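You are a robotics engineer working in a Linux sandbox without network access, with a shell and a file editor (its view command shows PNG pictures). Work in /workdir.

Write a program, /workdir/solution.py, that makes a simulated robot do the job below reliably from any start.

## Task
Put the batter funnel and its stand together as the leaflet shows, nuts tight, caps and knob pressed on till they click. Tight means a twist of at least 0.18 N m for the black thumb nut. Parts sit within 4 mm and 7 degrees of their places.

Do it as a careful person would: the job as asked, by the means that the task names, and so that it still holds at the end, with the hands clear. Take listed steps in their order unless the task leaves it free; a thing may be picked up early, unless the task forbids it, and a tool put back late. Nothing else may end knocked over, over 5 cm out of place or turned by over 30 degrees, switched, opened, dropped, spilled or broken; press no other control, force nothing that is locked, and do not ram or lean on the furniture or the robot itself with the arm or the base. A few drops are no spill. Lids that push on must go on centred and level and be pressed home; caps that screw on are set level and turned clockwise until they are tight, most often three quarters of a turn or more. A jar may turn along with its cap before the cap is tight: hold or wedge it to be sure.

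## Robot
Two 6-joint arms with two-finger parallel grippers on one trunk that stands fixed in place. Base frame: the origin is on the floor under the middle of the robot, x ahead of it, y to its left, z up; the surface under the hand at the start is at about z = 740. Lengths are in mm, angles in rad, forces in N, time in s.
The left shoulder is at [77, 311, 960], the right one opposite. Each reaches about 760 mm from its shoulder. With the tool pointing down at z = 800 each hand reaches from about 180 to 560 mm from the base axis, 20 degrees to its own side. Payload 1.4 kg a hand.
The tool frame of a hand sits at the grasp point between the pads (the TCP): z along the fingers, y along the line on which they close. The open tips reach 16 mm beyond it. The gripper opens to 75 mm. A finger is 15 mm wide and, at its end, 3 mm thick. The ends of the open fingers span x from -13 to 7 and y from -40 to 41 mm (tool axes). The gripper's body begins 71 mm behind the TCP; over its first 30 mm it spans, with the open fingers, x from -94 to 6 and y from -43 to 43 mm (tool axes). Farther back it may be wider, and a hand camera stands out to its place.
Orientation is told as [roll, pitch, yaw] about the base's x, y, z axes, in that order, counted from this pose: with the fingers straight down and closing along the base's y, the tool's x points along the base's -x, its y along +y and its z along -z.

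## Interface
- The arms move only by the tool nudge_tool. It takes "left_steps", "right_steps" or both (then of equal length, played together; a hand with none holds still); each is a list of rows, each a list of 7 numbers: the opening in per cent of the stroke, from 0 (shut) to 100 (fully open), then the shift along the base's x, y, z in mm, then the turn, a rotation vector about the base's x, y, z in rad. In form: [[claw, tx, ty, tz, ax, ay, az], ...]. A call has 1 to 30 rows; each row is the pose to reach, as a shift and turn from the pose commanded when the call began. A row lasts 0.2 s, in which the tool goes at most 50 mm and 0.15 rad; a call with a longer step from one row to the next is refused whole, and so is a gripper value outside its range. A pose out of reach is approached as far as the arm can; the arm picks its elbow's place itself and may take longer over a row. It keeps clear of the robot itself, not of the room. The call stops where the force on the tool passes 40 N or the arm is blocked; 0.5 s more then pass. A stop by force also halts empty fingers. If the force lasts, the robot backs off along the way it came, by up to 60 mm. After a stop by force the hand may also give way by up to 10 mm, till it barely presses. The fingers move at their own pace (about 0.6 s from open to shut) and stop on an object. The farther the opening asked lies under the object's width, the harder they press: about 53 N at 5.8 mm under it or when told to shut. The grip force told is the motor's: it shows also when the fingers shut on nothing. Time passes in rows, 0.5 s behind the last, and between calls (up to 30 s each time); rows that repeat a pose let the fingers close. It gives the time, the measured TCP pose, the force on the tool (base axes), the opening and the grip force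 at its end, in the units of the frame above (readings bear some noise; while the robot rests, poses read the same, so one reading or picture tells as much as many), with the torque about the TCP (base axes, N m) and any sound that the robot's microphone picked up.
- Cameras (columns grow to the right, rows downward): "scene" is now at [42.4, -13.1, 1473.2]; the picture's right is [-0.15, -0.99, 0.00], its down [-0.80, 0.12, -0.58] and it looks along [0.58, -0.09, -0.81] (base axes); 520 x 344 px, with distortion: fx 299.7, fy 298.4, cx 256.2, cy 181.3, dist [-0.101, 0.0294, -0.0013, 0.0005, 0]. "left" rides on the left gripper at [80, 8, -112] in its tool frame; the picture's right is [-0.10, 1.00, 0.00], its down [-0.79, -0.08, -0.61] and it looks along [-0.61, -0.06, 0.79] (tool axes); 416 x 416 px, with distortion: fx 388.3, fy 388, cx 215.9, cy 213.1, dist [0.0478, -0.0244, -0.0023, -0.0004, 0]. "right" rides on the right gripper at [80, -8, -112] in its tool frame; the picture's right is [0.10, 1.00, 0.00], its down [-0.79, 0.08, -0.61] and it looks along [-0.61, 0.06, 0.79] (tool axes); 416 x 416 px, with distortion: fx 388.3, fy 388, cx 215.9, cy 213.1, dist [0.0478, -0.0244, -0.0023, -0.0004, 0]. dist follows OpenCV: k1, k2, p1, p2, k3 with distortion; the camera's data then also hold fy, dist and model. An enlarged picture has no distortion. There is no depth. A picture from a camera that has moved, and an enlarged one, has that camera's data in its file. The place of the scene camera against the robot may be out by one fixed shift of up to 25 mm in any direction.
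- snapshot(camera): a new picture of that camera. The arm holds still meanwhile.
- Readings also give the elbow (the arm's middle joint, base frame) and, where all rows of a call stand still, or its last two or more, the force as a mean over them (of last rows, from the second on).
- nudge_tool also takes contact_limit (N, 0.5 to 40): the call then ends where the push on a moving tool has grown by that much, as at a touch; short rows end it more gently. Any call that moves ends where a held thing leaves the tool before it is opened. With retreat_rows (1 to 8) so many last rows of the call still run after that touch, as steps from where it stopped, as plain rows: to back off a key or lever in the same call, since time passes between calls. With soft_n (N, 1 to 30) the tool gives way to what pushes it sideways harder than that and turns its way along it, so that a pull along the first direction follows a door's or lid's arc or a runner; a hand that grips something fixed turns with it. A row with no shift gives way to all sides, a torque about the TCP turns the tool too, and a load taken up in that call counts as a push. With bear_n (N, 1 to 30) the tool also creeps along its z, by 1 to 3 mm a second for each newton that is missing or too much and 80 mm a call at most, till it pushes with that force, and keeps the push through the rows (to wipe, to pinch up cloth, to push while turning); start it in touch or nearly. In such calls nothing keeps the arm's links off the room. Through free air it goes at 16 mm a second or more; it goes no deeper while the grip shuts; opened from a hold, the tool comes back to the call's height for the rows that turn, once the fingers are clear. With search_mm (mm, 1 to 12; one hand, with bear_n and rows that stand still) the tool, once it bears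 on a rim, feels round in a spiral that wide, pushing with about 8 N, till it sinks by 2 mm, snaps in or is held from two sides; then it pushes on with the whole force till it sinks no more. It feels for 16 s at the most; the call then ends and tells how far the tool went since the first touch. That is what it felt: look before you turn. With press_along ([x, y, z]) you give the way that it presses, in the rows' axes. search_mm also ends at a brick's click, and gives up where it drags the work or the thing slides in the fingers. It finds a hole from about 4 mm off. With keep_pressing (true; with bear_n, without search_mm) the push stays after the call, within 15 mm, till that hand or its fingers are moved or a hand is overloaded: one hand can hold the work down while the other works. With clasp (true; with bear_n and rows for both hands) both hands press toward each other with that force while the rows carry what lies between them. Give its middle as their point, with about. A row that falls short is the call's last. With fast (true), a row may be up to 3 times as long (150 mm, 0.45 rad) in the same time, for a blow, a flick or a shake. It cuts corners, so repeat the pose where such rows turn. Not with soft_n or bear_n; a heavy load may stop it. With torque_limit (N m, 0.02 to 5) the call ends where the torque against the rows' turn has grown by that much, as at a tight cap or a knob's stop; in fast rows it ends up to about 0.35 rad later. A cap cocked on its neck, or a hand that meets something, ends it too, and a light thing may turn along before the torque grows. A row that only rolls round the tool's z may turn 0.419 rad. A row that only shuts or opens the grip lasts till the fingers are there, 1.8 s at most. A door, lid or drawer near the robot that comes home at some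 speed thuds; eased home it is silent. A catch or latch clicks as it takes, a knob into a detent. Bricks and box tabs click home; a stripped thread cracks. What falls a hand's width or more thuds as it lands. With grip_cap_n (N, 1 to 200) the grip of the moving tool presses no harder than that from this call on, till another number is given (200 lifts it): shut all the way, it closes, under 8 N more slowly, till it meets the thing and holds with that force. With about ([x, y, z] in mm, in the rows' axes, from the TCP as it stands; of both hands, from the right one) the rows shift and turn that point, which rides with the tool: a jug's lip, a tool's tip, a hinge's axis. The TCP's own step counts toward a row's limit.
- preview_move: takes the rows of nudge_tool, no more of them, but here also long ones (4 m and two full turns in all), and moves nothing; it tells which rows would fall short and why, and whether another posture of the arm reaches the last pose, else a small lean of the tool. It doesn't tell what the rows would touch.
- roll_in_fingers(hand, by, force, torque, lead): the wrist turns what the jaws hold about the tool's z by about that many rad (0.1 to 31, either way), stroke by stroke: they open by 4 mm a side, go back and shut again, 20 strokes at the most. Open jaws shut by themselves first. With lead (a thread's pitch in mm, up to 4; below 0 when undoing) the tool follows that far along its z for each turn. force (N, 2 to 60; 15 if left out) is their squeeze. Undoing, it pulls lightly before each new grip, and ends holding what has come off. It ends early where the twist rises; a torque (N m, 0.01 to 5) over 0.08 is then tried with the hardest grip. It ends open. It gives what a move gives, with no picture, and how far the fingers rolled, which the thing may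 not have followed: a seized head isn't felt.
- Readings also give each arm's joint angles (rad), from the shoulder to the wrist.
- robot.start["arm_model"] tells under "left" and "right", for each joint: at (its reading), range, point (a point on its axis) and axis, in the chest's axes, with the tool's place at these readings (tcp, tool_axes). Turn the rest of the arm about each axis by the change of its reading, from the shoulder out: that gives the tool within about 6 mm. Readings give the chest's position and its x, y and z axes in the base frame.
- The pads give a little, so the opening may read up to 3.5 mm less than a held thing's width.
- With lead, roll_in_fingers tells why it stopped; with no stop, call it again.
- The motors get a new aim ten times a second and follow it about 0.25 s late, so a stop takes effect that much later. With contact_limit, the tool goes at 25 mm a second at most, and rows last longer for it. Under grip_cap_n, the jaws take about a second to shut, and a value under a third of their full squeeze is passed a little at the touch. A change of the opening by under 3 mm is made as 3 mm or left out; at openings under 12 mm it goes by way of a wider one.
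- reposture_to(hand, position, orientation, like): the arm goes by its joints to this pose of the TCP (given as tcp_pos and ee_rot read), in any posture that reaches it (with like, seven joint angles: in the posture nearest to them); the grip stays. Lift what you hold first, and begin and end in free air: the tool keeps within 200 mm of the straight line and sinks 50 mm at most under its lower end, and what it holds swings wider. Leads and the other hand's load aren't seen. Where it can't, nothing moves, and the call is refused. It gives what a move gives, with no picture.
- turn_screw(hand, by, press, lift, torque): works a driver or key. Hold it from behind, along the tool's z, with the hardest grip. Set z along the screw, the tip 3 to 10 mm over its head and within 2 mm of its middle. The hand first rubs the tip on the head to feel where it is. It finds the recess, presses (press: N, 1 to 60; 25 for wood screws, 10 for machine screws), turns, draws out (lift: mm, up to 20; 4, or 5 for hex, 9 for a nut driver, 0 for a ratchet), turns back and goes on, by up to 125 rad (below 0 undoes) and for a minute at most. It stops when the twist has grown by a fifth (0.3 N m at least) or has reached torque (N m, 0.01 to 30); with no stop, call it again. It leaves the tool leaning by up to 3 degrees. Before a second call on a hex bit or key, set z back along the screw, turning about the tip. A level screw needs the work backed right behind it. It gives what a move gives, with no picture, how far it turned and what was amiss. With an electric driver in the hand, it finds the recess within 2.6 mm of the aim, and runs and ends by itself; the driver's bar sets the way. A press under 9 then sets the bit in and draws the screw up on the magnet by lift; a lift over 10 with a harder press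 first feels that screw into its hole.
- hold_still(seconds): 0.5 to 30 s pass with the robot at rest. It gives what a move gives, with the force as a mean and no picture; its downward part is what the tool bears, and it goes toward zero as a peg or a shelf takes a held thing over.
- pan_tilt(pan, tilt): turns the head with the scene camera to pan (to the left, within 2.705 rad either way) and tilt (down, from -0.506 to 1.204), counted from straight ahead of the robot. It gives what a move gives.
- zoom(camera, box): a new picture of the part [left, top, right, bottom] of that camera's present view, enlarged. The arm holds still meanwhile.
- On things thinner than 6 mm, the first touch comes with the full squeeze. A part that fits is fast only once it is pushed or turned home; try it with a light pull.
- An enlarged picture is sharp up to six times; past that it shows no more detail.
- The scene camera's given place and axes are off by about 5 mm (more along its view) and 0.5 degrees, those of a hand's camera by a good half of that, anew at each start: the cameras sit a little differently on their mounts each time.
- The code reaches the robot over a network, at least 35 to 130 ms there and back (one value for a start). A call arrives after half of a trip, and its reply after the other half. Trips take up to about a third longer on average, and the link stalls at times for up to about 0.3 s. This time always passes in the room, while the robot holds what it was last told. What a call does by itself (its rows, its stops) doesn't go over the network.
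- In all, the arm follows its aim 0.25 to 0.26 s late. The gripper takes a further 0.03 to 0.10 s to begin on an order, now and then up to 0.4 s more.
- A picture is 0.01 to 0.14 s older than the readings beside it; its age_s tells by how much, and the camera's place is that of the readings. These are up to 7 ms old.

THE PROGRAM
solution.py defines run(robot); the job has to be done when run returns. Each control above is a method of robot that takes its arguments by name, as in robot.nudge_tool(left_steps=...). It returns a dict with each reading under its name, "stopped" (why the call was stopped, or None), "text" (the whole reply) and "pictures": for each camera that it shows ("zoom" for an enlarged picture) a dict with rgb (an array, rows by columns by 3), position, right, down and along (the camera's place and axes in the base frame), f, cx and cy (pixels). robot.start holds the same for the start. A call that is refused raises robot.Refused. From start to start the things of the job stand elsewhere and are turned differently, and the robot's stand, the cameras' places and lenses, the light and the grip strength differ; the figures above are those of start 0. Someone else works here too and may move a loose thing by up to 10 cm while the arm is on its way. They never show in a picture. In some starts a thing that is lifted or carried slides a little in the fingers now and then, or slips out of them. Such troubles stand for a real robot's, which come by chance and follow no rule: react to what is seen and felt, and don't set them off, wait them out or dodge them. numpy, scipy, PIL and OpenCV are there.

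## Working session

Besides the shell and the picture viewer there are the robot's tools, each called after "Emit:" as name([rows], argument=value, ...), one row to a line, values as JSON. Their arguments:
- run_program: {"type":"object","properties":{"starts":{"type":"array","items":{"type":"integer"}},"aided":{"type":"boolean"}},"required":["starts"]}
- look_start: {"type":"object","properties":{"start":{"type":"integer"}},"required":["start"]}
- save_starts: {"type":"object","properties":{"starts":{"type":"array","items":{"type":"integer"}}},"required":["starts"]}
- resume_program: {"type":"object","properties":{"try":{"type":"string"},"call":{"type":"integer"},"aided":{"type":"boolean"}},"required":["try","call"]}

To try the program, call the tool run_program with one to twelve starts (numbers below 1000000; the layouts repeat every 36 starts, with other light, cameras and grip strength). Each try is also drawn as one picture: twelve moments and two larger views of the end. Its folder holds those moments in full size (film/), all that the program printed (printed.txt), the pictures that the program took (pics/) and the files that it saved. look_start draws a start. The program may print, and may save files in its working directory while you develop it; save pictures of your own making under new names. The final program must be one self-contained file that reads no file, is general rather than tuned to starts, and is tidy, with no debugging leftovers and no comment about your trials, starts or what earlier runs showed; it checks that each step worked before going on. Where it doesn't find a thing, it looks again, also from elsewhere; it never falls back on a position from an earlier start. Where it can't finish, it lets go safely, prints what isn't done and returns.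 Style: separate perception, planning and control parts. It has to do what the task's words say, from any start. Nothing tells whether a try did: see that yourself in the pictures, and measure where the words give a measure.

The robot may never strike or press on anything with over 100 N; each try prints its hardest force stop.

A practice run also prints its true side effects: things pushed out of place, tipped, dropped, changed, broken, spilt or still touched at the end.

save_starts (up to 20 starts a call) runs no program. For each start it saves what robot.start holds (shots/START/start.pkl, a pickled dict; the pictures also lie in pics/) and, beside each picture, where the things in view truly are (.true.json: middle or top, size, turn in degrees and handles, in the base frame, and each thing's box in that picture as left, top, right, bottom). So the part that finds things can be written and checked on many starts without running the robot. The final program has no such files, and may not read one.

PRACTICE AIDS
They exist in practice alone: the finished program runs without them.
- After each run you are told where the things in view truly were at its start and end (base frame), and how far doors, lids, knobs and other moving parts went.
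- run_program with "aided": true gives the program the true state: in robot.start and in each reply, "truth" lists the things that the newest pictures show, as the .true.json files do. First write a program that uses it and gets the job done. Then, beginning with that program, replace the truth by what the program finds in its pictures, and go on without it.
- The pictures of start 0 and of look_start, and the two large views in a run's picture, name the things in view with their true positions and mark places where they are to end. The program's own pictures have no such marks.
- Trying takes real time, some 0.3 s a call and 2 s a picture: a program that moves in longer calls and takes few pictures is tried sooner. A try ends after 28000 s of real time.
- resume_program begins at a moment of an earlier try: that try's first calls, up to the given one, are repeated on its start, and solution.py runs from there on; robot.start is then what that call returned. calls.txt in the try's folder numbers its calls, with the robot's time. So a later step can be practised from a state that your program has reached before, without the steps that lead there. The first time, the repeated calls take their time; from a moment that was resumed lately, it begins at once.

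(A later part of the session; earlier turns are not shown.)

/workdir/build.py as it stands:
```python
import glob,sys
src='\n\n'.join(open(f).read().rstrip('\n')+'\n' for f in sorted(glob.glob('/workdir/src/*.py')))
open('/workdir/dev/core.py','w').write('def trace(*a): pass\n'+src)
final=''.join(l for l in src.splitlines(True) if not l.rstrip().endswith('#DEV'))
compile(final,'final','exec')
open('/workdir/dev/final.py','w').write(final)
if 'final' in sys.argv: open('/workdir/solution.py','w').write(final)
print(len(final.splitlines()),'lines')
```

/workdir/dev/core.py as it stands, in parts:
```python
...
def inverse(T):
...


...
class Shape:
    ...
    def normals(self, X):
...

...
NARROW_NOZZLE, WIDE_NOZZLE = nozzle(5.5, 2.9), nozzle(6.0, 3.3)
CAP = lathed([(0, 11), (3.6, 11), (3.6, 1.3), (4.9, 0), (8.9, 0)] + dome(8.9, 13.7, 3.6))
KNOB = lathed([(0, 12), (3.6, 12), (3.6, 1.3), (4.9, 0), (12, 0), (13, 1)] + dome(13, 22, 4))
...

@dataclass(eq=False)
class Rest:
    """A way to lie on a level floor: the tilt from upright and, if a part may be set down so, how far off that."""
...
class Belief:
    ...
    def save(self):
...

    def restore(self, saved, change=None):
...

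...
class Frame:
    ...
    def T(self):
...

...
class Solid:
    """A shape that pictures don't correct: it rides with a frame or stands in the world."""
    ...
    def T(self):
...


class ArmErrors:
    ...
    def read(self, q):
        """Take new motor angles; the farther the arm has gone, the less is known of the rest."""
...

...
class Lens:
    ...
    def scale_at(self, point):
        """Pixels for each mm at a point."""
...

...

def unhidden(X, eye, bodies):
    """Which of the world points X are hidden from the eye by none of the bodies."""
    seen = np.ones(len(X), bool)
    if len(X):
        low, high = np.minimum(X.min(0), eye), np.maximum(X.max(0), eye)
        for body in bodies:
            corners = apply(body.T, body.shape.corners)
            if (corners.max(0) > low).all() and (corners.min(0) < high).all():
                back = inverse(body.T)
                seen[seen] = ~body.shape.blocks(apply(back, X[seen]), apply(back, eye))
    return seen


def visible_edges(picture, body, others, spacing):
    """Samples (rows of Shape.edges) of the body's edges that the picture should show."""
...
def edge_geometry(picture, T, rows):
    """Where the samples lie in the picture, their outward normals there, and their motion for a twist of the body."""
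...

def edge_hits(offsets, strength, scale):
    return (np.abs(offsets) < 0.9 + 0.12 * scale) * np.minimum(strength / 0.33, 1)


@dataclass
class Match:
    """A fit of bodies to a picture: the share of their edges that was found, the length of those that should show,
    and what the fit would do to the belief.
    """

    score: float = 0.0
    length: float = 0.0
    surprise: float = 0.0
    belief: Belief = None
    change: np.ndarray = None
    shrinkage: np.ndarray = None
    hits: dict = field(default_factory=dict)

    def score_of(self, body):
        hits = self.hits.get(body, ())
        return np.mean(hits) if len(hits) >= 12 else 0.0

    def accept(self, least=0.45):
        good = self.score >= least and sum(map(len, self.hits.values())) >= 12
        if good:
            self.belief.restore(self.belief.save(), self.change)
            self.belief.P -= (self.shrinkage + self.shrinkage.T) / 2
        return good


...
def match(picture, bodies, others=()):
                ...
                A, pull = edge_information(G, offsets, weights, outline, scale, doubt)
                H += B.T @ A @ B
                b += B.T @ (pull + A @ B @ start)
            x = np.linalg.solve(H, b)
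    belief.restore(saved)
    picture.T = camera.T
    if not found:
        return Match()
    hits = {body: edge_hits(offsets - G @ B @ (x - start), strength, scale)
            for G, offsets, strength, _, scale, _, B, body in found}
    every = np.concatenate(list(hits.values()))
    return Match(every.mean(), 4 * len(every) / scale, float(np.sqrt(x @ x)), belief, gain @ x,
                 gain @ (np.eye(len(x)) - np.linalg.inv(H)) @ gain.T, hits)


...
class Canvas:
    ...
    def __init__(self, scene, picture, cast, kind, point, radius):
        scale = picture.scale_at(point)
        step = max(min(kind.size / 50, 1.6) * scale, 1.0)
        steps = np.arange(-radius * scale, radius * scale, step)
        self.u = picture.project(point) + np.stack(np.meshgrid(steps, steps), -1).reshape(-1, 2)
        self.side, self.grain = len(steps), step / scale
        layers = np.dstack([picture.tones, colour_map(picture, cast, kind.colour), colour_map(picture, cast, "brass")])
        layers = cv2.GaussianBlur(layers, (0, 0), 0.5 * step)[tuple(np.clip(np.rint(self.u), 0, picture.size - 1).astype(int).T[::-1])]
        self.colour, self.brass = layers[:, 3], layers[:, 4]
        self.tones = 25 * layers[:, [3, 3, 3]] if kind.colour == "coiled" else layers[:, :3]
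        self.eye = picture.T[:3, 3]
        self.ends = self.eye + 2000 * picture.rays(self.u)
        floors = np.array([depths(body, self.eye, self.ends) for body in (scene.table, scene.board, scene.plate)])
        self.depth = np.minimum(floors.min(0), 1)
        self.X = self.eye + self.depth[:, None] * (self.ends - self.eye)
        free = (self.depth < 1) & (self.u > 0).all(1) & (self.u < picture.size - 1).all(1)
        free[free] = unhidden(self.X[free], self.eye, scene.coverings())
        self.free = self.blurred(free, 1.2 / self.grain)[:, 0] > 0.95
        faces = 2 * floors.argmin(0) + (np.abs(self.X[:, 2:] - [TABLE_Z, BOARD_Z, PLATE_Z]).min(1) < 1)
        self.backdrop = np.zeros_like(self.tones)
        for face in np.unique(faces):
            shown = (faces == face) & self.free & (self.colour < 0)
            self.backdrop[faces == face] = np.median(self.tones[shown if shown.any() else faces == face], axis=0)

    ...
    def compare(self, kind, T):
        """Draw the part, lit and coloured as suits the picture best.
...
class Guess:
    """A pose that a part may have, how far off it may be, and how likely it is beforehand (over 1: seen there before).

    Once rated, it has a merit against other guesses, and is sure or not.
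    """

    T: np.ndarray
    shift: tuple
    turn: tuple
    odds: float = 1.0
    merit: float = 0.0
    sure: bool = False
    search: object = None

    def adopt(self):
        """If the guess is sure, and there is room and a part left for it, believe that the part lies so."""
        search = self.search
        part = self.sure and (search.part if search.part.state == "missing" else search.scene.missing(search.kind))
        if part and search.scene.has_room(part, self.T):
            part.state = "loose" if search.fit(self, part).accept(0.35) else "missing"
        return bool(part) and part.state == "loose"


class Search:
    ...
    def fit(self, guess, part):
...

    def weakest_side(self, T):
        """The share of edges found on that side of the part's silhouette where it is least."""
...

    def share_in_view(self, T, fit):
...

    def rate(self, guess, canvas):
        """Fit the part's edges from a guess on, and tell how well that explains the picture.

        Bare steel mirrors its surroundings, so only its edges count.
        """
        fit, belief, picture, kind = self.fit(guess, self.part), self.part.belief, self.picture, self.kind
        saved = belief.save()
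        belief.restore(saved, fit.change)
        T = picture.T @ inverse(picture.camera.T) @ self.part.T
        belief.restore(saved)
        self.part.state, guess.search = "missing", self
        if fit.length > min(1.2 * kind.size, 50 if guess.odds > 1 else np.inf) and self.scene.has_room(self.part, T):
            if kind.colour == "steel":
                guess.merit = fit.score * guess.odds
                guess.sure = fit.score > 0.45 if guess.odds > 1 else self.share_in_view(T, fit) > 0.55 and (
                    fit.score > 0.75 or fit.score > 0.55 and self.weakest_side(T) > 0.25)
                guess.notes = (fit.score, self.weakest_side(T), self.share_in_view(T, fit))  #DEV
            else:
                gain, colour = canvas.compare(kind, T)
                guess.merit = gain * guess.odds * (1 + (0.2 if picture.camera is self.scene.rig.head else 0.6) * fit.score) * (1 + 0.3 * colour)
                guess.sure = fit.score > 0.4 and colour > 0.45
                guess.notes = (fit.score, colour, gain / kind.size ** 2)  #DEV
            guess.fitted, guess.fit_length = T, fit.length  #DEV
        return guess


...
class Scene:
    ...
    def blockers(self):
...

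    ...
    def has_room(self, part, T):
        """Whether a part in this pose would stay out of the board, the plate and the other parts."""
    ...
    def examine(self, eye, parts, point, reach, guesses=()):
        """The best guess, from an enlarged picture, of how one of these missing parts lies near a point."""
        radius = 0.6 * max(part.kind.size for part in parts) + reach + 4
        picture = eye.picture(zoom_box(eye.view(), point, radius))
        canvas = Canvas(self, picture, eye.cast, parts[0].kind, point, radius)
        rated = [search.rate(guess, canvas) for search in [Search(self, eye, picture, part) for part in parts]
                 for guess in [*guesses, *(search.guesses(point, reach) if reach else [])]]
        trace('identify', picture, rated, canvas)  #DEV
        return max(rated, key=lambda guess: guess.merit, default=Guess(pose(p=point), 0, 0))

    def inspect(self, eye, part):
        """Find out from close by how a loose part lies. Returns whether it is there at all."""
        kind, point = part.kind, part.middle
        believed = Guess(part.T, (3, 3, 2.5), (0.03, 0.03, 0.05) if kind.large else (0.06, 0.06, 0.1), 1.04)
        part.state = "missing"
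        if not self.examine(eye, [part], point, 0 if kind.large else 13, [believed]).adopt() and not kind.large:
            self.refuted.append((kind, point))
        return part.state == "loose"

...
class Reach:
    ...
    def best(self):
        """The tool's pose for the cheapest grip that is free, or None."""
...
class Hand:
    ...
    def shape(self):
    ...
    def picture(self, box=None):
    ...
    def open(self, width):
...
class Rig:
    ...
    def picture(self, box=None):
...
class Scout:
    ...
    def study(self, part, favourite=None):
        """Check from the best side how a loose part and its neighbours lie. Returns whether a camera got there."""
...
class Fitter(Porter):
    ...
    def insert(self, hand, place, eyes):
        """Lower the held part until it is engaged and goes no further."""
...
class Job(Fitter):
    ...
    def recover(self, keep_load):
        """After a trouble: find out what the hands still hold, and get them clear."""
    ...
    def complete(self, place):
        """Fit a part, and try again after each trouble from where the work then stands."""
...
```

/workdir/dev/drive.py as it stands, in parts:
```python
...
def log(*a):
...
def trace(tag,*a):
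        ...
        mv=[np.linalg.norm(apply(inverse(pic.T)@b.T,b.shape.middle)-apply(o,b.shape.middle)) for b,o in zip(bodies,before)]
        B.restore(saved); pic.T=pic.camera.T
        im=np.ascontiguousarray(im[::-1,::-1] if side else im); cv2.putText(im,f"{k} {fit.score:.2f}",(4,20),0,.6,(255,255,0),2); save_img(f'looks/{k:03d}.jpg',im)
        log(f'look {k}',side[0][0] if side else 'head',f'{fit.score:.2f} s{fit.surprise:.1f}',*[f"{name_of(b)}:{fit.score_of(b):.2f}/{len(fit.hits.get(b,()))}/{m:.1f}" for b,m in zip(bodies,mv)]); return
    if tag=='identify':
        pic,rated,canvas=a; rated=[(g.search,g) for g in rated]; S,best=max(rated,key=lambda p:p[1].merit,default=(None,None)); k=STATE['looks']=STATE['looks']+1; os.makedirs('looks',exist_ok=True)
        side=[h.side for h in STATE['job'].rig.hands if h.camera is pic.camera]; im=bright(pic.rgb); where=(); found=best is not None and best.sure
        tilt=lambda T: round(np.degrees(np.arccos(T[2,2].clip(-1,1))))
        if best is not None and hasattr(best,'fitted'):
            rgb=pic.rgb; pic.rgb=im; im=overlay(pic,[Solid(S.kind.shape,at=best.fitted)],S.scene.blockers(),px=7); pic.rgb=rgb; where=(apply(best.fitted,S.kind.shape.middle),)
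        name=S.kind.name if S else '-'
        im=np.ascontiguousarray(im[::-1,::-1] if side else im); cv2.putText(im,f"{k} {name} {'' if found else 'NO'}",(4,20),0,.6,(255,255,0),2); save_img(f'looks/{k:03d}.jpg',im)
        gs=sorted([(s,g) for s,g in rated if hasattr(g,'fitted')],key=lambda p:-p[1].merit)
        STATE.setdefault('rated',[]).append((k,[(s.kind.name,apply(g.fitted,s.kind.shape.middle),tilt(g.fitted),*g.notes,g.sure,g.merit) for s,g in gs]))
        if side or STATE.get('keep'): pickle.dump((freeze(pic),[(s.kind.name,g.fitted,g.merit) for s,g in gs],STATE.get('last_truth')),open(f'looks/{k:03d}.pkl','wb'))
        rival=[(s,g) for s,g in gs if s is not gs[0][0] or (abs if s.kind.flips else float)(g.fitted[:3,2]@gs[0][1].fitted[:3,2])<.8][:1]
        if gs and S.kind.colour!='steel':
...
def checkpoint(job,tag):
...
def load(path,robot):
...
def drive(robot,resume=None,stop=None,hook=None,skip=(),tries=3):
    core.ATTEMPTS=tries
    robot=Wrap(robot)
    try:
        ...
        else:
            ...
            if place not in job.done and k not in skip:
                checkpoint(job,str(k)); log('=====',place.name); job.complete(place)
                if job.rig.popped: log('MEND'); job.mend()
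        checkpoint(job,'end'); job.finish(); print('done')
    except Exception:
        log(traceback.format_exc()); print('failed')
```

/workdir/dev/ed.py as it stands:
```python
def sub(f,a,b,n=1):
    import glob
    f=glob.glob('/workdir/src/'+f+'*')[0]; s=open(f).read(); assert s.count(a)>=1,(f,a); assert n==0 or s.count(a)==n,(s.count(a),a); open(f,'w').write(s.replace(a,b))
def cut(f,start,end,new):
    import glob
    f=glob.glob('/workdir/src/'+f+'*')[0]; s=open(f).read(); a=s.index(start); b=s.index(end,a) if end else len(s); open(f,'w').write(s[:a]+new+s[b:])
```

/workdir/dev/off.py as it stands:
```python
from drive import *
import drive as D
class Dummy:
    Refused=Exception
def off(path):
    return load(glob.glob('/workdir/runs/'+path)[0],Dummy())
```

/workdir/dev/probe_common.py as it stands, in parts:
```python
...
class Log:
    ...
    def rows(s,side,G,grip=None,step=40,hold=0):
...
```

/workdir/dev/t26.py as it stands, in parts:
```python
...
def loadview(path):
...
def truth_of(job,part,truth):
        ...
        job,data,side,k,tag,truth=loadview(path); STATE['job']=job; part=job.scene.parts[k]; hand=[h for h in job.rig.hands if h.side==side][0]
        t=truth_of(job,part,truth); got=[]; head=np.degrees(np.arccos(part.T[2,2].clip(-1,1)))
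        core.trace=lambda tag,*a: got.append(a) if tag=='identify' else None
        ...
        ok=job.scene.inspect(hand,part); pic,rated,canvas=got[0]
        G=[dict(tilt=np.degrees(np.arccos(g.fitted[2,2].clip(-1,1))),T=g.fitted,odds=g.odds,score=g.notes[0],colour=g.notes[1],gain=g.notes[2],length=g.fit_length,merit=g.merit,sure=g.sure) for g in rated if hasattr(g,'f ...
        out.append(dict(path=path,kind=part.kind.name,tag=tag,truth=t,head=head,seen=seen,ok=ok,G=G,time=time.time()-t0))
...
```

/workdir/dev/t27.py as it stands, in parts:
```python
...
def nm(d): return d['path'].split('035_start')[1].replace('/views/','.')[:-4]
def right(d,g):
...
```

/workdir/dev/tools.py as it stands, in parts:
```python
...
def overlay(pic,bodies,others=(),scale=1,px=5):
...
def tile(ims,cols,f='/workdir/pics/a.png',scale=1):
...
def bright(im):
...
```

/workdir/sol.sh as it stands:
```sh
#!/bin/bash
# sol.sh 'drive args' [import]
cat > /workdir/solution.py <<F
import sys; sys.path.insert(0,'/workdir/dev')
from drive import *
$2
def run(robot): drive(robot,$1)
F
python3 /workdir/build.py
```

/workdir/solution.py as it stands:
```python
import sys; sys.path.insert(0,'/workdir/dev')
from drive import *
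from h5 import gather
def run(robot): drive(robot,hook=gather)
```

View /workdir/pics/a.png

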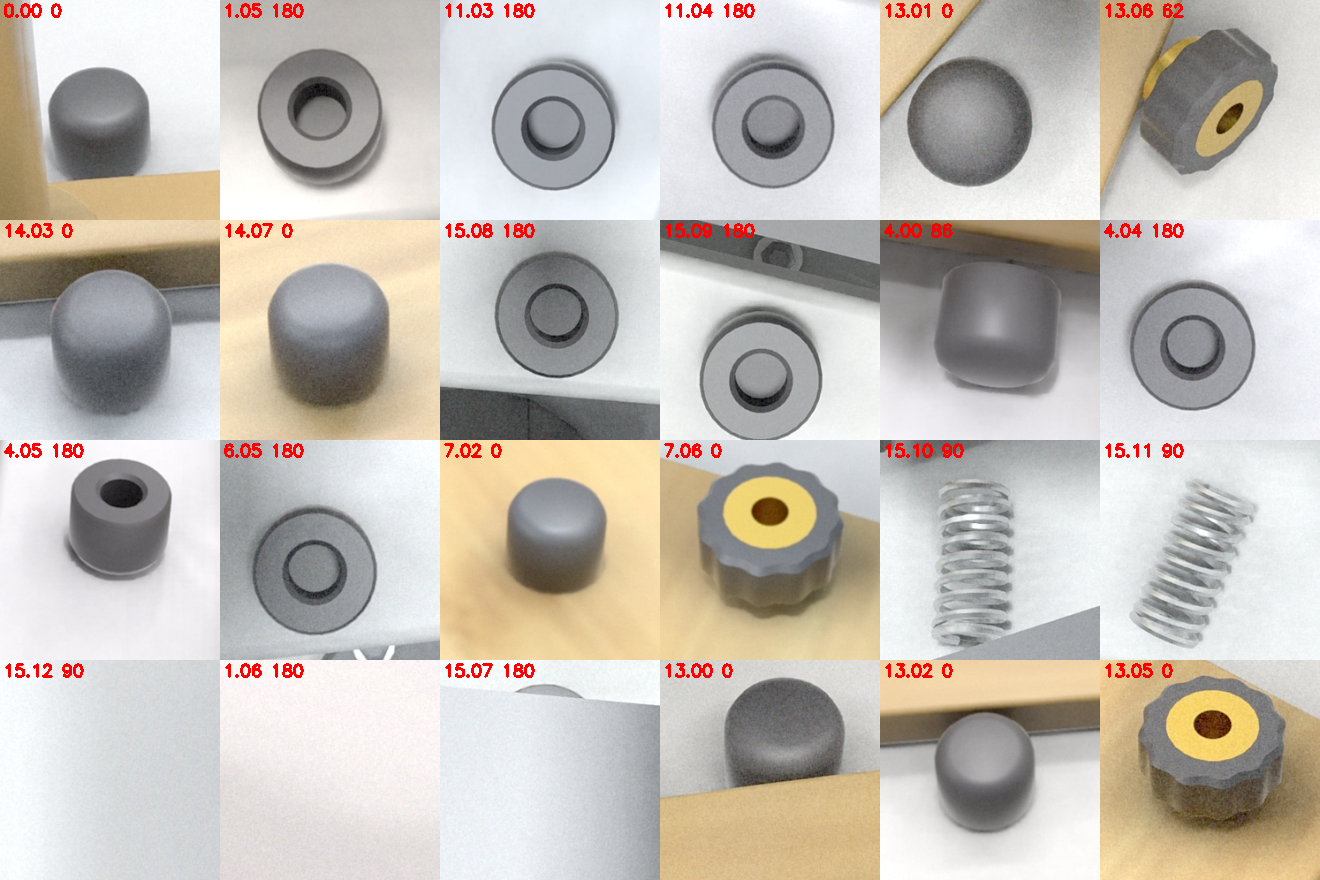

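```bash
cd /workdir/dev; python3 - <<'E'
from ed import *
cut('e_','def edge_hits(','@dataclass\nclass Match','''def edge_hits(offsets, strength, scale, full=0.33):
    return (np.abs(offsets) < 0.9 + 0.12 * scale) * np.minimum(strength / full, 1)


''')
sub('e_','''    """A fit of bodies to a picture: the share of their edges that was found, the length of those that should show,
    and what the fit would do to the belief.
    """

    score: float = 0.0
''','''    """A fit of bodies to a picture: the share of their edges that was found, their mean contrast, the length of those
    that should show, and what the fit would do to the belief.
    """

    score: float = 0.0
    contrast: float = 0.0
''')
cut('e_','    hits = {body: edge_hits(',None,'''    hits, contrasts = ({body: edge_hits(offsets - G @ B @ (x - start), strength, scale, full)
                        for G, offsets, strength, _, scale, _, B, body in found} for full in (0.33, 1.0))
    every = np.concatenate(list(hits.values()))
    return Match(every.mean(), np.concatenate(list(contrasts.values())).mean(), 4 * len(every) / scale,
                 float(np.sqrt(x @ x)), belief, gain @ x, gain @ (np.eye(len(x)) - np.linalg.inv(H)) @ gain.T, hits)
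''')
sub('f_',"guess.fitted, guess.fit_length = T, fit.length","guess.fitted, guess.fit_length, guess.contrast = T, fit.length, fit.contrast")
sub('b_','(3.6, 1.3), (4.9, 0), (8.9, 0)]','(3.6, 0.8), (4.4, 0), (8.9, 0)]')
s=open('t26.py').read()
s=s.replace("length=g.fit_length,","length=g.fit_length,contrast=g.contrast,")
s=s.replace("        t=truth_of(job,part,truth);","        t=truth_of(job,part,truth) or dict(tilt=90 if part.T[2,2]<.7 else 0);")
open('t26.py','w').write(s)
E
cd ..; python3 build.py; cd dev; export OMP_NUM_THREADS=1; (python3 t26.py 0 & python3 t26.py 1; wait) 2>&1 | tail
cat > t29.py <<'E'
from t27 import *
import itertools
SIZE={'cap':17.8,'knob':26,'thumb nut':25.4,'spring':26,'wide nozzle':22.5,'narrow nozzle':22.5,'drip cup':55}
V=[d for d in D if d['seen'] and any(right(d,g) for g in d['G']) and any(not right(d,g) for g in d['G'])]
print(len(V),[nm(d) for d in D if d['seen'] and not any(right(d,g) for g in d['G'])])
def margins(h0,w,wc=0):
    out=[]
    for d in V:
        m=lambda g: g['gain']+w*(g['contrast']-h0)*g['length']/SIZE[d['kind']]+wc*g['colour']
        r=max((g for g in d['G'] if right(d,g)),key=m); x=max((g for g in d['G'] if not right(d,g)),key=m)
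        out.append((m(r)-m(x),d,r,x))
    return sorted(out,key=lambda o:o[0])
for w in (.5,1,1.5,2,3,5):
    print(w,*[f"{h0}:{np.round([o[0]/(1+w)**.5 for o in margins(h0,w)[:3]],2)}" for h0 in (.25,.3,.35,.4,.45,.5)])
f=lambda g: f"t{g['tilt']:.0f} o{g['odds']} e{g['score']:.2f} k{g['contrast']:.2f} L{g['length']:.0f} c{g['colour']:.2f} g{g['gain']:.2f}"
for m,d,r,x in margins(.35,1.5)[:16]: print(nm(d),d['kind'],d['tag'][:3],d['truth']['tilt'],f'{m:.2f} |',f(r),'|',f(x))
E
python3 t29.py
```

```text
2811 lines
100 []
0.5 0.25:[-0.51 -0.27 -0.25] 0.3:[-0.55 -0.25 -0.2 ] 0.35:[-0.59 -0.26 -0.17] 0.4:[-0.63 -0.26 -0.14] 0.45:[-0.67 -0.26 -0.11] 0.5:[-0.71 -0.26 -0.11]
1 0.25:[-0.84 -0.65 -0.28] 0.3:[-0.9  -0.49 -0.23] 0.35:[-0.97 -0.33 -0.17] 0.4:[-1.04 -0.16 -0.12] 0.45:[-1.1  -0.07 -0.07] 0.5:[-1.17 -0.14 -0.13]
1.5 0.25:[-1.1  -0.95 -0.43] 0.3:[-1.19 -0.73 -0.25] 0.35:[-1.28 -0.52 -0.18] 0.4:[-1.37 -0.3  -0.12] 0.45:[-1.46 -0.1  -0.08] 0.5:[-1.55 -0.28 -0.2 ]
2 0.25:[-1.32 -1.21 -0.6 ] 0.3:[-1.43 -0.94 -0.28] 0.35:[-1.54 -0.68 -0.19] 0.4:[-1.65 -0.41 -0.11] 0.45:[-1.76 -0.19 -0.15] 0.5:[-1.87 -0.4  -0.33]
3 0.25:[-1.7  -1.63 -0.88] 0.3:[-1.84 -1.29 -0.45] 0.35:[-1.99 -0.94 -0.21] 0.4:[-2.13 -0.6  -0.18] 0.45:[-2.27 -0.35 -0.3 ] 0.5:[-2.41 -0.59 -0.52]
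5 0.25:[-2.3  -2.29 -1.31] 0.3:[-2.49 -1.82 -0.72] 0.35:[-2.68 -1.47 -0.34] 0.4:[-2.87 -1.16 -0.36] 0.45:[-3.07 -0.85 -0.59] 0.5:[-3.26 -0.88 -0.82]
13.06 thumb nut pee 62 -2.02 | t63 o0.93 e0.58 k0.31 L305 c0.70 g2.48 | t111 o0.93 e0.70 k0.43 L257 c0.38 g2.56
13.01 cap pee 0 -0.82 | t0 o1.0 e0.76 k0.59 L75 c0.81 g4.11 | t179 o0.96 e0.80 k0.54 L157 c0.80 g3.86
7.02 cap oth 0 -0.29 | t0 o1.0 e0.94 k0.75 L52 c0.94 g4.77 | t90 o0.96 e0.82 k0.64 L78 c0.94 g4.93
14.07 cap app 0 0.12 | t1 o1.0 e0.95 k0.71 L79 c0.85 g4.64 | t89 o0.96 e0.87 k0.61 L77 c0.85 g5.17
14.05 cap oth 0 0.13 | t0 o1.0 e0.81 k0.57 L77 c0.70 g5.36 | t90 o0.96 e0.85 k0.63 L78 c0.70 g4.82
7.01 cap pee 0 0.18 | t0 o1.0 e1.00 k0.83 L54 c0.76 g3.54 | t180 o0.96 e0.80 k0.53 L157 c0.77 g3.15
7.06 thumb nut app 0 0.19 | t0 o1.0 e0.41 k0.28 L306 c0.89 g2.89 | t179 o0.96 e0.40 k0.28 L248 c0.85 g2.49
0.00 cap pee 0 0.25 | t1 o1.04 e0.92 k0.79 L58 c0.98 g3.91 | t89 o0.96 e0.97 k0.83 L49 c0.98 g3.81
11.01 cap app 0 0.51 | t1 o1.0 e0.92 k0.65 L77 c0.89 g4.77 | t88 o0.96 e0.85 k0.58 L77 c0.89 g4.66
4.06 cap app 0 0.51 | t2 o1.04 e0.97 k0.68 L78 c0.69 g4.15 | t88 o0.96 e0.84 k0.59 L77 c0.68 g4.23
16.02 narrow nozzle oth 113 0.54 | t114 o0.96 e0.79 k0.53 L164 c0.97 g3.74 | t86 o0.96 e0.74 k0.53 L134 c0.97 g3.60
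1.04 cap app 180 0.56 | t178 o1.04 e0.72 k0.50 L156 c0.87 g3.49 | t1 o1.0 e0.86 k0.60 L77 c0.86 g3.20
15.13 thumb nut app 0 0.59 | t1 o1.04 e0.54 k0.38 L306 c0.85 g3.56 | t180 o0.96 e0.59 k0.40 L254 c0.80 g2.70
14.06 cap app 0 0.64 | t1 o1.0 e0.96 k0.66 L77 c0.83 g4.66 | t89 o0.96 e0.85 k0.57 L77 c0.81 g4.62
15.05 cap app 0 0.74 | t2 o1.04 e0.96 k0.71 L78 c0.95 g3.85 | t89 o0.96 e0.87 k0.60 L77 c0.95 g3.81
0.02 cap app 0 0.74 | t3 o1.04 e0.96 k0.71 L78 c0.57 g3.89 | t89 o0.96 e0.83 k0.60 L77 c0.56 g3.87
```

```bash
cd /workdir/dev; cat > t30.py <<'E'
from t26 import *
from t27 import D,nm,right
core.trace=lambda *a:None
for d in D:
    job,data,side,k,tag,truth=loadview(d['path']); part=job.scene.parts[k]; hand=[h for h in job.rig.hands if h.side==side][0]
    job.rig.photograph=lambda *a: data
    pic=hand.picture(); part.state='missing'; scale=pic.scale_at(part.middle); d['scale']=scale
    sm=cv2.GaussianBlur(pic.tones,(0,0),max(.15*scale,.8))
    for g in d['G']:
        T=g['T']; rows=visible_edges(pic,Solid(part.shape,at=T),job.scene.blockers(),4); u,n,_=edge_geometry(pic,T,rows)
        g['outline']=rows[:,9]>0; g['ds']=4/scale; g['steps']={}
        for a in (.2,.3,.4):
            line=u[:,None]+np.array([-3,-1,1,3])[:,None]*a*scale*n[:,None]
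            p=cv2.remap(sm,line.astype(np.float32),None,cv2.INTER_LINEAR,borderMode=cv2.BORDER_REPLICATE)
            g['steps'][a]=np.linalg.norm(np.einsum('k,nkc->nc',[.5,-1.5,1.5,-.5],p),axis=1)
pickle.dump(D,open('/tmp/t30.pkl','wb'))
E
python3 t30.py; cat > t31.py <<'E'
from t27 import *
D=pickle.load(open('/tmp/t30.pkl','rb'))
SIZE={'cap':17.8,'knob':26,'thumb nut':25.4,'spring':26,'wide nozzle':22.5,'narrow nozzle':22.5,'drip cup':55}
V=[d for d in D if d['seen'] and any(right(d,g) for g in d['G']) and any(not right(d,g) for g in d['G'])]
def ev(d,g,a,s0,h0): s=g['steps'][a]; return (s/(s+s0)-h0).sum()*g['ds']/SIZE[d['kind']]
def margins(a,s0,h0,w,we,wc=1,prior=0):
    out=[]
    for d in V:
        m=lambda g: g['gain']+w*ev(d,g,a,s0,h0)+we*g['score']+wc*g['colour']+prior*(g['tilt']<25)
        r=max((g for g in d['G'] if right(d,g)),key=m); x=max((g for g in d['G'] if not right(d,g)),key=m)
        out.append((m(r)-m(x),d,r,x))
    return sorted(out,key=lambda o:o[0])
if __name__=='__main__':
    import itertools
    res=[]
    for p in itertools.product((.2,.3,.4),(8,15),(.2,.3,.4),(1,2,4),(0,2,4)):
        M=np.array([o[0] for o in margins(*p)]); k=np.median(M); res.append((np.tanh(M/k*5).sum()-len(M),p,(M[:5]/k).round(2),round(k,2)))
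    res.sort(key=lambda r:-r[0])
    for r in res[:12]: print(round(r[0],2),*r[1:])
    p=res[0][1]
    f=lambda d,g: f"t{g['tilt']:.0f} e{g['score']:.2f} E{ev(d,g,*p[:3]):.2f} L{g['length']:.0f} c{g['colour']:.2f} g{g['gain']:.2f}"
    for m,d,r,x in margins(*p)[:14]: print(nm(d),d['kind'],d['tag'][:3],d['truth']['tilt'],f"{d['scale']:.1f} {m:.2f} |",f(d,r),'|',f(d,x))
E
python3 t31.py
```

```text
-5.87 (0.3, 15, 0.4, 2, 4) [-0.54  0.04  0.08  0.09  0.14] 2.65
-6.0 (0.4, 15, 0.4, 1, 4) [-0.09 -0.03  0.    0.06  0.07] 1.72
-6.01 (0.3, 15, 0.4, 1, 4) [-0.46 -0.    0.09  0.13  0.13] 1.82
-6.43 (0.3, 15, 0.4, 1, 2) [-0.39 -0.05  0.03  0.06  0.17] 1.56
-6.45 (0.2, 15, 0.3, 1, 2) [-0.72 -0.02  0.07  0.08  0.09] 1.61
-6.51 (0.2, 15, 0.3, 2, 4) [-0.97 -0.02 -0.    0.06  0.14] 2.66
-6.52 (0.3, 15, 0.4, 2, 2) [-0.49  0.    0.08  0.09  0.11] 2.44
-6.53 (0.2, 8, 0.4, 1, 4) [-0.74 -0.01  0.01  0.1   0.1 ] 1.85
-6.53 (0.4, 8, 0.4, 1, 4) [-0.27 -0.03  0.02  0.03  0.08] 1.72
-6.65 (0.4, 15, 0.3, 1, 4) [-0.29 -0.01  0.01  0.02  0.05] 1.77
-6.71 (0.2, 15, 0.3, 1, 4) [-0.76  0.01  0.02  0.09  0.09] 1.83
-6.73 (0.2, 8, 0.4, 2, 4) [-0.89 -0.04  0.02  0.05  0.12] 2.82
13.06 thumb nut pee 62 6.5 -1.44 | t63 e0.58 E0.77 L305 c0.70 g2.48 | t111 e0.70 E1.38 L257 c0.38 g2.56
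0.00 cap pee 0 6.3 0.10 | t1 e0.92 E1.25 L58 c0.98 g3.91 | t89 e0.97 E1.15 L49 c0.98 g3.81
14.05 cap oth 0 6.4 0.20 | t3 e0.82 E1.11 L78 c0.70 g5.26 | t90 e0.85 E1.16 L78 c0.70 g4.82
7.02 cap oth 0 6.3 0.24 | t0 e0.94 E1.07 L52 c0.94 g4.77 | t90 e0.82 E1.10 L78 c0.94 g4.93
13.01 cap pee 0 7.6 0.36 | t0 e0.76 E1.48 L75 c0.81 g4.11 | t179 e0.80 E1.35 L157 c0.80 g3.86
14.07 cap app 0 7.5 0.40 | t4 e0.99 E1.14 L64 c0.85 g4.61 | t89 e0.87 E0.89 L77 c0.85 g5.17
11.01 cap app 0 7.6 0.41 | t1 e0.92 E0.99 L77 c0.89 g4.77 | t88 e0.85 E0.98 L77 c0.89 g4.66
15.05 cap app 0 7.5 0.66 | t2 e0.96 E1.24 L78 c0.95 g3.85 | t89 e0.87 E1.14 L76 c0.95 g3.76
4.06 cap app 0 7.5 0.73 | t2 e0.97 E1.14 L78 c0.69 g4.15 | t88 e0.84 E0.99 L77 c0.68 g4.23
1.04 cap app 180 7.5 0.74 | t178 e0.72 E1.67 L156 c0.87 g3.49 | t1 e0.86 E1.16 L77 c0.86 g3.20
16.02 narrow nozzle oth 113 6.2 0.86 | t114 e0.79 E1.26 L164 c0.97 g3.74 | t86 e0.74 E1.00 L134 c0.97 g3.60
14.06 cap app 0 7.5 0.99 | t1 e0.96 E1.18 L77 c0.83 g4.66 | t89 e0.85 E0.94 L77 c0.81 g4.62
14.03 cap app 0 7.5 0.99 | t0 e0.89 E0.86 L79 c0.56 g5.56 | t89 e0.85 E0.50 L80 c0.54 g5.47
0.02 cap app 0 7.6 1.10 | t3 e0.96 E1.34 L78 c0.57 g3.89 | t89 e0.83 E1.06 L77 c0.56 g3.87
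```

```bash
cd /workdir/dev; cat > t32.py <<'E'
from t26 import *
from t31 import D,nm,right,ev
ims=[]
for n in sys.argv[1:]:
    d=next(d for d in D if nm(d)==n); job,data,side,k,tag,truth=loadview(d['path']); part=job.scene.parts[k]; hand=[h for h in job.rig.hands if h.side==side][0]
    job.rig.photograph=lambda *a: data
    pic=hand.picture(); part.state='missing'; pic.rgb=bright(pic.rgb)
    m=lambda g: g['gain']+2*ev(d,g,.3,15,.4)+4*g['score']+4*g['colour']
    for g in sorted(d['G'],key=lambda g:-m(g))[:4]:
        im=overlay(pic,[Solid(part.shape,at=g['T'])],job.scene.blockers(),px=7); h=im.shape[0]; im=np.ascontiguousarray(cv2.resize(im[h//6:-h//6,h//6:-h//6],(330,330),interpolation=cv2.INTER_AREA)[::-1,::-1])
        cv2.putText(im,f"{n} t{g['tilt']:.0f} m{m(g):.1f}",(3,16),0,.55,(255,0,0),2); ims.append(im)
tile(ims,4)
E
python3 t32.py 13.06 13.07; python3 - <<'E'
import sys; sys.path.insert(0,'/workdir/dev')
from t31 import *
print([(nm(d),d['tag']) for d in D if d['kind']=='thumb nut' and d['truth']['tilt']>20])
E
```

```text
[('13.06', 'peer'), ('2.03', 'approach'), ('2.04', 'peer')]
```

View /workdir/pics/a.png

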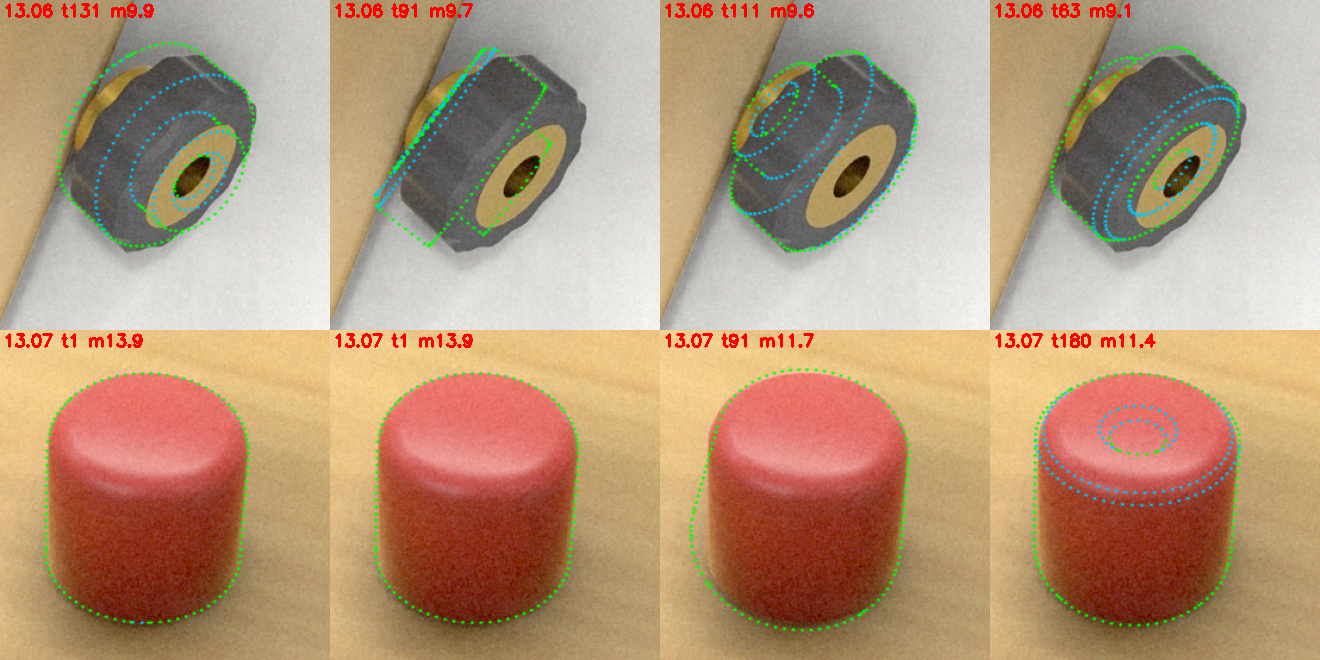

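```bash
cd /workdir/dev; python3 - <<'E'
from ed import *
cut('e_','def edge_hits(','@dataclass\nclass Match','''def edge_hits(offsets, strength, scale):
    return (np.abs(offsets) < 0.9 + 0.12 * scale) * np.minimum(strength / 0.33, 1)


''')
sub('e_','''    """A fit of bodies to a picture: the share of their edges that was found, their mean contrast, the length of those
    that should show, and what the fit would do to the belief.
    """

    score: float = 0.0
    contrast: float = 0.0
''','''    """A fit of bodies to a picture: the share of their edges that was found, the length of those that should show,
    and what the fit would do to the belief.
    """

    score: float = 0.0
''')
cut('e_','    hits, contrasts = (',None,'''    hits = {body: edge_hits(offsets - G @ B @ (x - start), strength, scale)
            for G, offsets, strength, _, scale, _, B, body in found}
    every = np.concatenate(list(hits.values()))
    return Match(every.mean(), 4 * len(every) / scale, float(np.sqrt(x @ x)), belief, gain @ x,
                 gain @ (np.eye(len(x)) - np.linalg.inv(H)) @ gain.T, hits)
''')
sub('e_','''

def unhidden(''','''
    def steps_across(self, u, normals, width):
        """How much the tones step across edges of this width (pixels), beyond the smooth shading round them."""
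        line = u[:, None] + width * np.array([-1.5, -0.5, 0.5, 1.5])[:, None] * normals[:, None]
        tones = cv2.remap(cv2.GaussianBlur(self.tones, (0, 0), max(width / 4, 0.8)), np.float32(line), None, cv2.INTER_LINEAR,
                          borderMode=cv2.BORDER_REPLICATE)
        return np.linalg.norm([0.5, -1.5, 1.5, -0.5] @ tones, axis=1)


def unhidden(''')
sub('f_','''        self.side, self.grain = len(steps), step / scale
''','''        self.side, self.grain, self.part_size = len(steps), step / scale, kind.size
''')
sub('f_','''    Once rated, it has a merit against other guesses, and is sure or not.
''','''    Once rated, it has a fitted pose and a merit against other guesses, and is sure or not.
''')
sub('f_','''    merit: float = 0.0
    sure''','''    fitted: np.ndarray = None
    merit: float = 0.0
    sure''')
cut('f_','    def rate(self',None,'''    def crisp_length(self, T):
        """How much more of the part's edges in a pose shows crisply than dimly (mm)."""
        picture, scale = self.picture, self.picture.scale_at(T[:3, 3])
        rows = visible_edges(picture, Solid(self.kind.shape, at=T), self.scene.blockers(), 4)
        steps = picture.steps_across(*edge_geometry(picture, T, rows)[:2], 0.6 * scale) if len(rows) else np.zeros(0)
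        return (steps / (steps + 15) - 0.4).sum() * 4 / scale

    def rate(self, guess, canvas):
        """Fit the part's edges from a guess on, and tell how well that explains the picture.

        Bare steel mirrors its surroundings, so only its edges count. From close by, a part's finer edges count too.
        """
        fit, belief, picture, kind = self.fit(guess, self.part), self.part.belief, self.picture, self.kind
        saved = belief.save()
        belief.restore(saved, fit.change)
        T = picture.T @ inverse(picture.camera.T) @ self.part.T
        belief.restore(saved)
        self.part.state, guess.search, seen_before = "missing", self, guess.odds > 1
        if fit.length < min(1.2 * kind.size, 50 if seen_before else np.inf) or not self.scene.has_room(self.part, T):
            return guess
        guess.fitted = T
        if kind.colour == "steel":
            guess.merit = fit.score * guess.odds
            guess.sure = fit.score > 0.45 if seen_before else self.share_in_view(T, fit) > 0.55 and (
                fit.score > 0.75 or fit.score > 0.55 and self.weakest_side(T) > 0.25)
            guess.notes = (fit.score, self.weakest_side(T), self.share_in_view(T, fit))  #DEV
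            return guess
        gain, colour = canvas.compare(kind, T)
        if picture.camera is self.scene.rig.head:
            guess.merit = gain * guess.odds * (1 + 0.2 * fit.score) * (1 + 0.3 * colour)
        else:
            edges = 2 * self.crisp_length(T) / canvas.part_size + 4 * fit.score
            guess.merit = gain + canvas.part_size ** 2 * (edges + 4 * colour + 7 * (guess.odds - 1))
        guess.sure = fit.score > 0.4 and colour > 0.45 or seen_before and fit.score + colour > 1.1
        guess.notes = (fit.score, colour, gain / kind.size ** 2)  #DEV
        return guess
''')
sub('g_','''        trace('identify',''','''        for _ in range(0 if eye is self.rig or not reach else 2):
            leaning = sorted((g for g in rated if g.fitted is not None and g.turn[0] > 0.1), key=lambda g: -g.merit)
            rated += [g.search.rate(Guess(g.fitted, g.shift, g.turn, g.odds), canvas) for g in leaning[:4]]
        trace('identify',''')
s=open('drive.py').read()
s=s.replace("hasattr(best,'fitted')","best.fitted is not None").replace("hasattr(g,'fitted')","g.fitted is not None")
open('drive.py','w').write(s)
s=open('t26.py').read()
s=s.replace("length=g.fit_length,contrast=g.contrast,","length=0,").replace("hasattr(g,'fitted')","g.fitted is not None")
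open('t26.py','w').write(s)
E
cd ..; python3 build.py; cd dev; export OMP_NUM_THREADS=1; (python3 t26.py 0 & python3 t26.py 1; wait) 2>&1 | tail
cat > t29.py <<'E'
from t27 import *
SIZE={'cap':17.8,'knob':26,'thumb nut':25.4,'spring':26,'wide nozzle':22.5,'narrow nozzle':22.5,'drip cup':55}
out=[]
for d in D:
    if not d['seen']: continue
    r=max((g for g in d['G'] if right(d,g)),key=lambda g:g['merit'],default=None); x=max((g for g in d['G'] if not right(d,g)),key=lambda g:g['merit'],default=None)
    if not d['ok']: print('NOT OK',nm(d))
    if r and x: out.append(((r['merit']-x['merit'])/SIZE[d['kind']]**2,d,r,x))
f=lambda g: f"t{g['tilt']:.0f} o{g['odds']} e{g['score']:.2f} c{g['colour']:.2f} g{g['gain']:.2f}"
print(np.mean([d['time'] for d in D]))
for m,d,r,x in sorted(out,key=lambda o:o[0])[:12]: print(nm(d),d['kind'],d['tag'][:3],d['truth']['tilt'],f'{m:.2f} |',f(r),'|',f(x))
E
python3 t29.py
```

```text
2834 lines
1.0566084857256908
7.02 cap oth 0 0.56 | t0 o1.0 e0.94 c0.94 g4.77 | t90 o0.96 e0.82 c0.94 g4.93
0.00 cap pee 0 0.68 | t1 o1.04 e0.92 c0.98 g3.91 | t89 o0.96 e0.97 c0.98 g3.81
11.01 cap app 0 0.74 | t3 o1.04 e0.85 c0.89 g4.86 | t88 o0.96 e0.85 c0.89 g4.66
14.05 cap oth 0 0.76 | t3 o1.04 e0.82 c0.70 g5.26 | t90 o0.96 e0.85 c0.70 g4.82
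13.01 cap pee 0 0.80 | t0 o1.0 e0.76 c0.81 g4.11 | t179 o0.96 e0.80 c0.80 g3.86
1.04 cap app 180 0.98 | t178 o1.04 e0.72 c0.87 g3.49 | t1 o1.0 e0.86 c0.86 g3.20
14.07 cap app 0 0.98 | t4 o1.04 e0.99 c0.85 g4.61 | t89 o0.96 e0.87 c0.85 g5.17
16.02 narrow nozzle oth 113 1.20 | t114 o1.04 e0.78 c0.97 g3.71 | t86 o0.96 e0.74 c0.97 g3.60
15.05 cap app 0 1.24 | t2 o1.04 e0.96 c0.95 g3.85 | t89 o0.96 e0.87 c0.95 g3.76
15.08 cap pee 180 1.34 | t178 o0.96 e0.79 c0.85 g4.75 | t1 o1.04 e0.94 c0.84 g4.54
14.03 cap app 0 1.34 | t0 o1.0 e0.89 c0.56 g5.56 | t89 o0.96 e0.85 c0.54 g5.47
14.06 cap app 0 1.34 | t1 o1.0 e0.96 c0.83 g4.66 | t89 o0.96 e0.85 c0.81 g4.62
```

```bash
cd /workdir/dev; python3 - <<'E'
from ed import *
sub('g_','''        if not self.examine(eye, [part], point, 0 if kind.large else 13, [believed]).adopt() and not kind.large:
''','''        best = self.examine(eye, [part], point, 0 if kind.large else 13, [believed])
        best.sure |= believed.sure
        if not best.adopt() and not kind.large:
''')
s=open('drive.py').read()
s=s.replace("""checkpoint(job,str(k)); log('=====',place.name); job.complete(place)
""","""checkpoint(job,str(k)); log('=====',place.name)
                try: job.complete(place)
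                except Trouble:
                    if k>2: raise
                    log('TROUBLE GAVE UP',place.name); job.recover(False)
""")
open('drive.py','w').write(s)
E
cd ..
./sol.sh "tries=6"
```

```text
2836 lines
```

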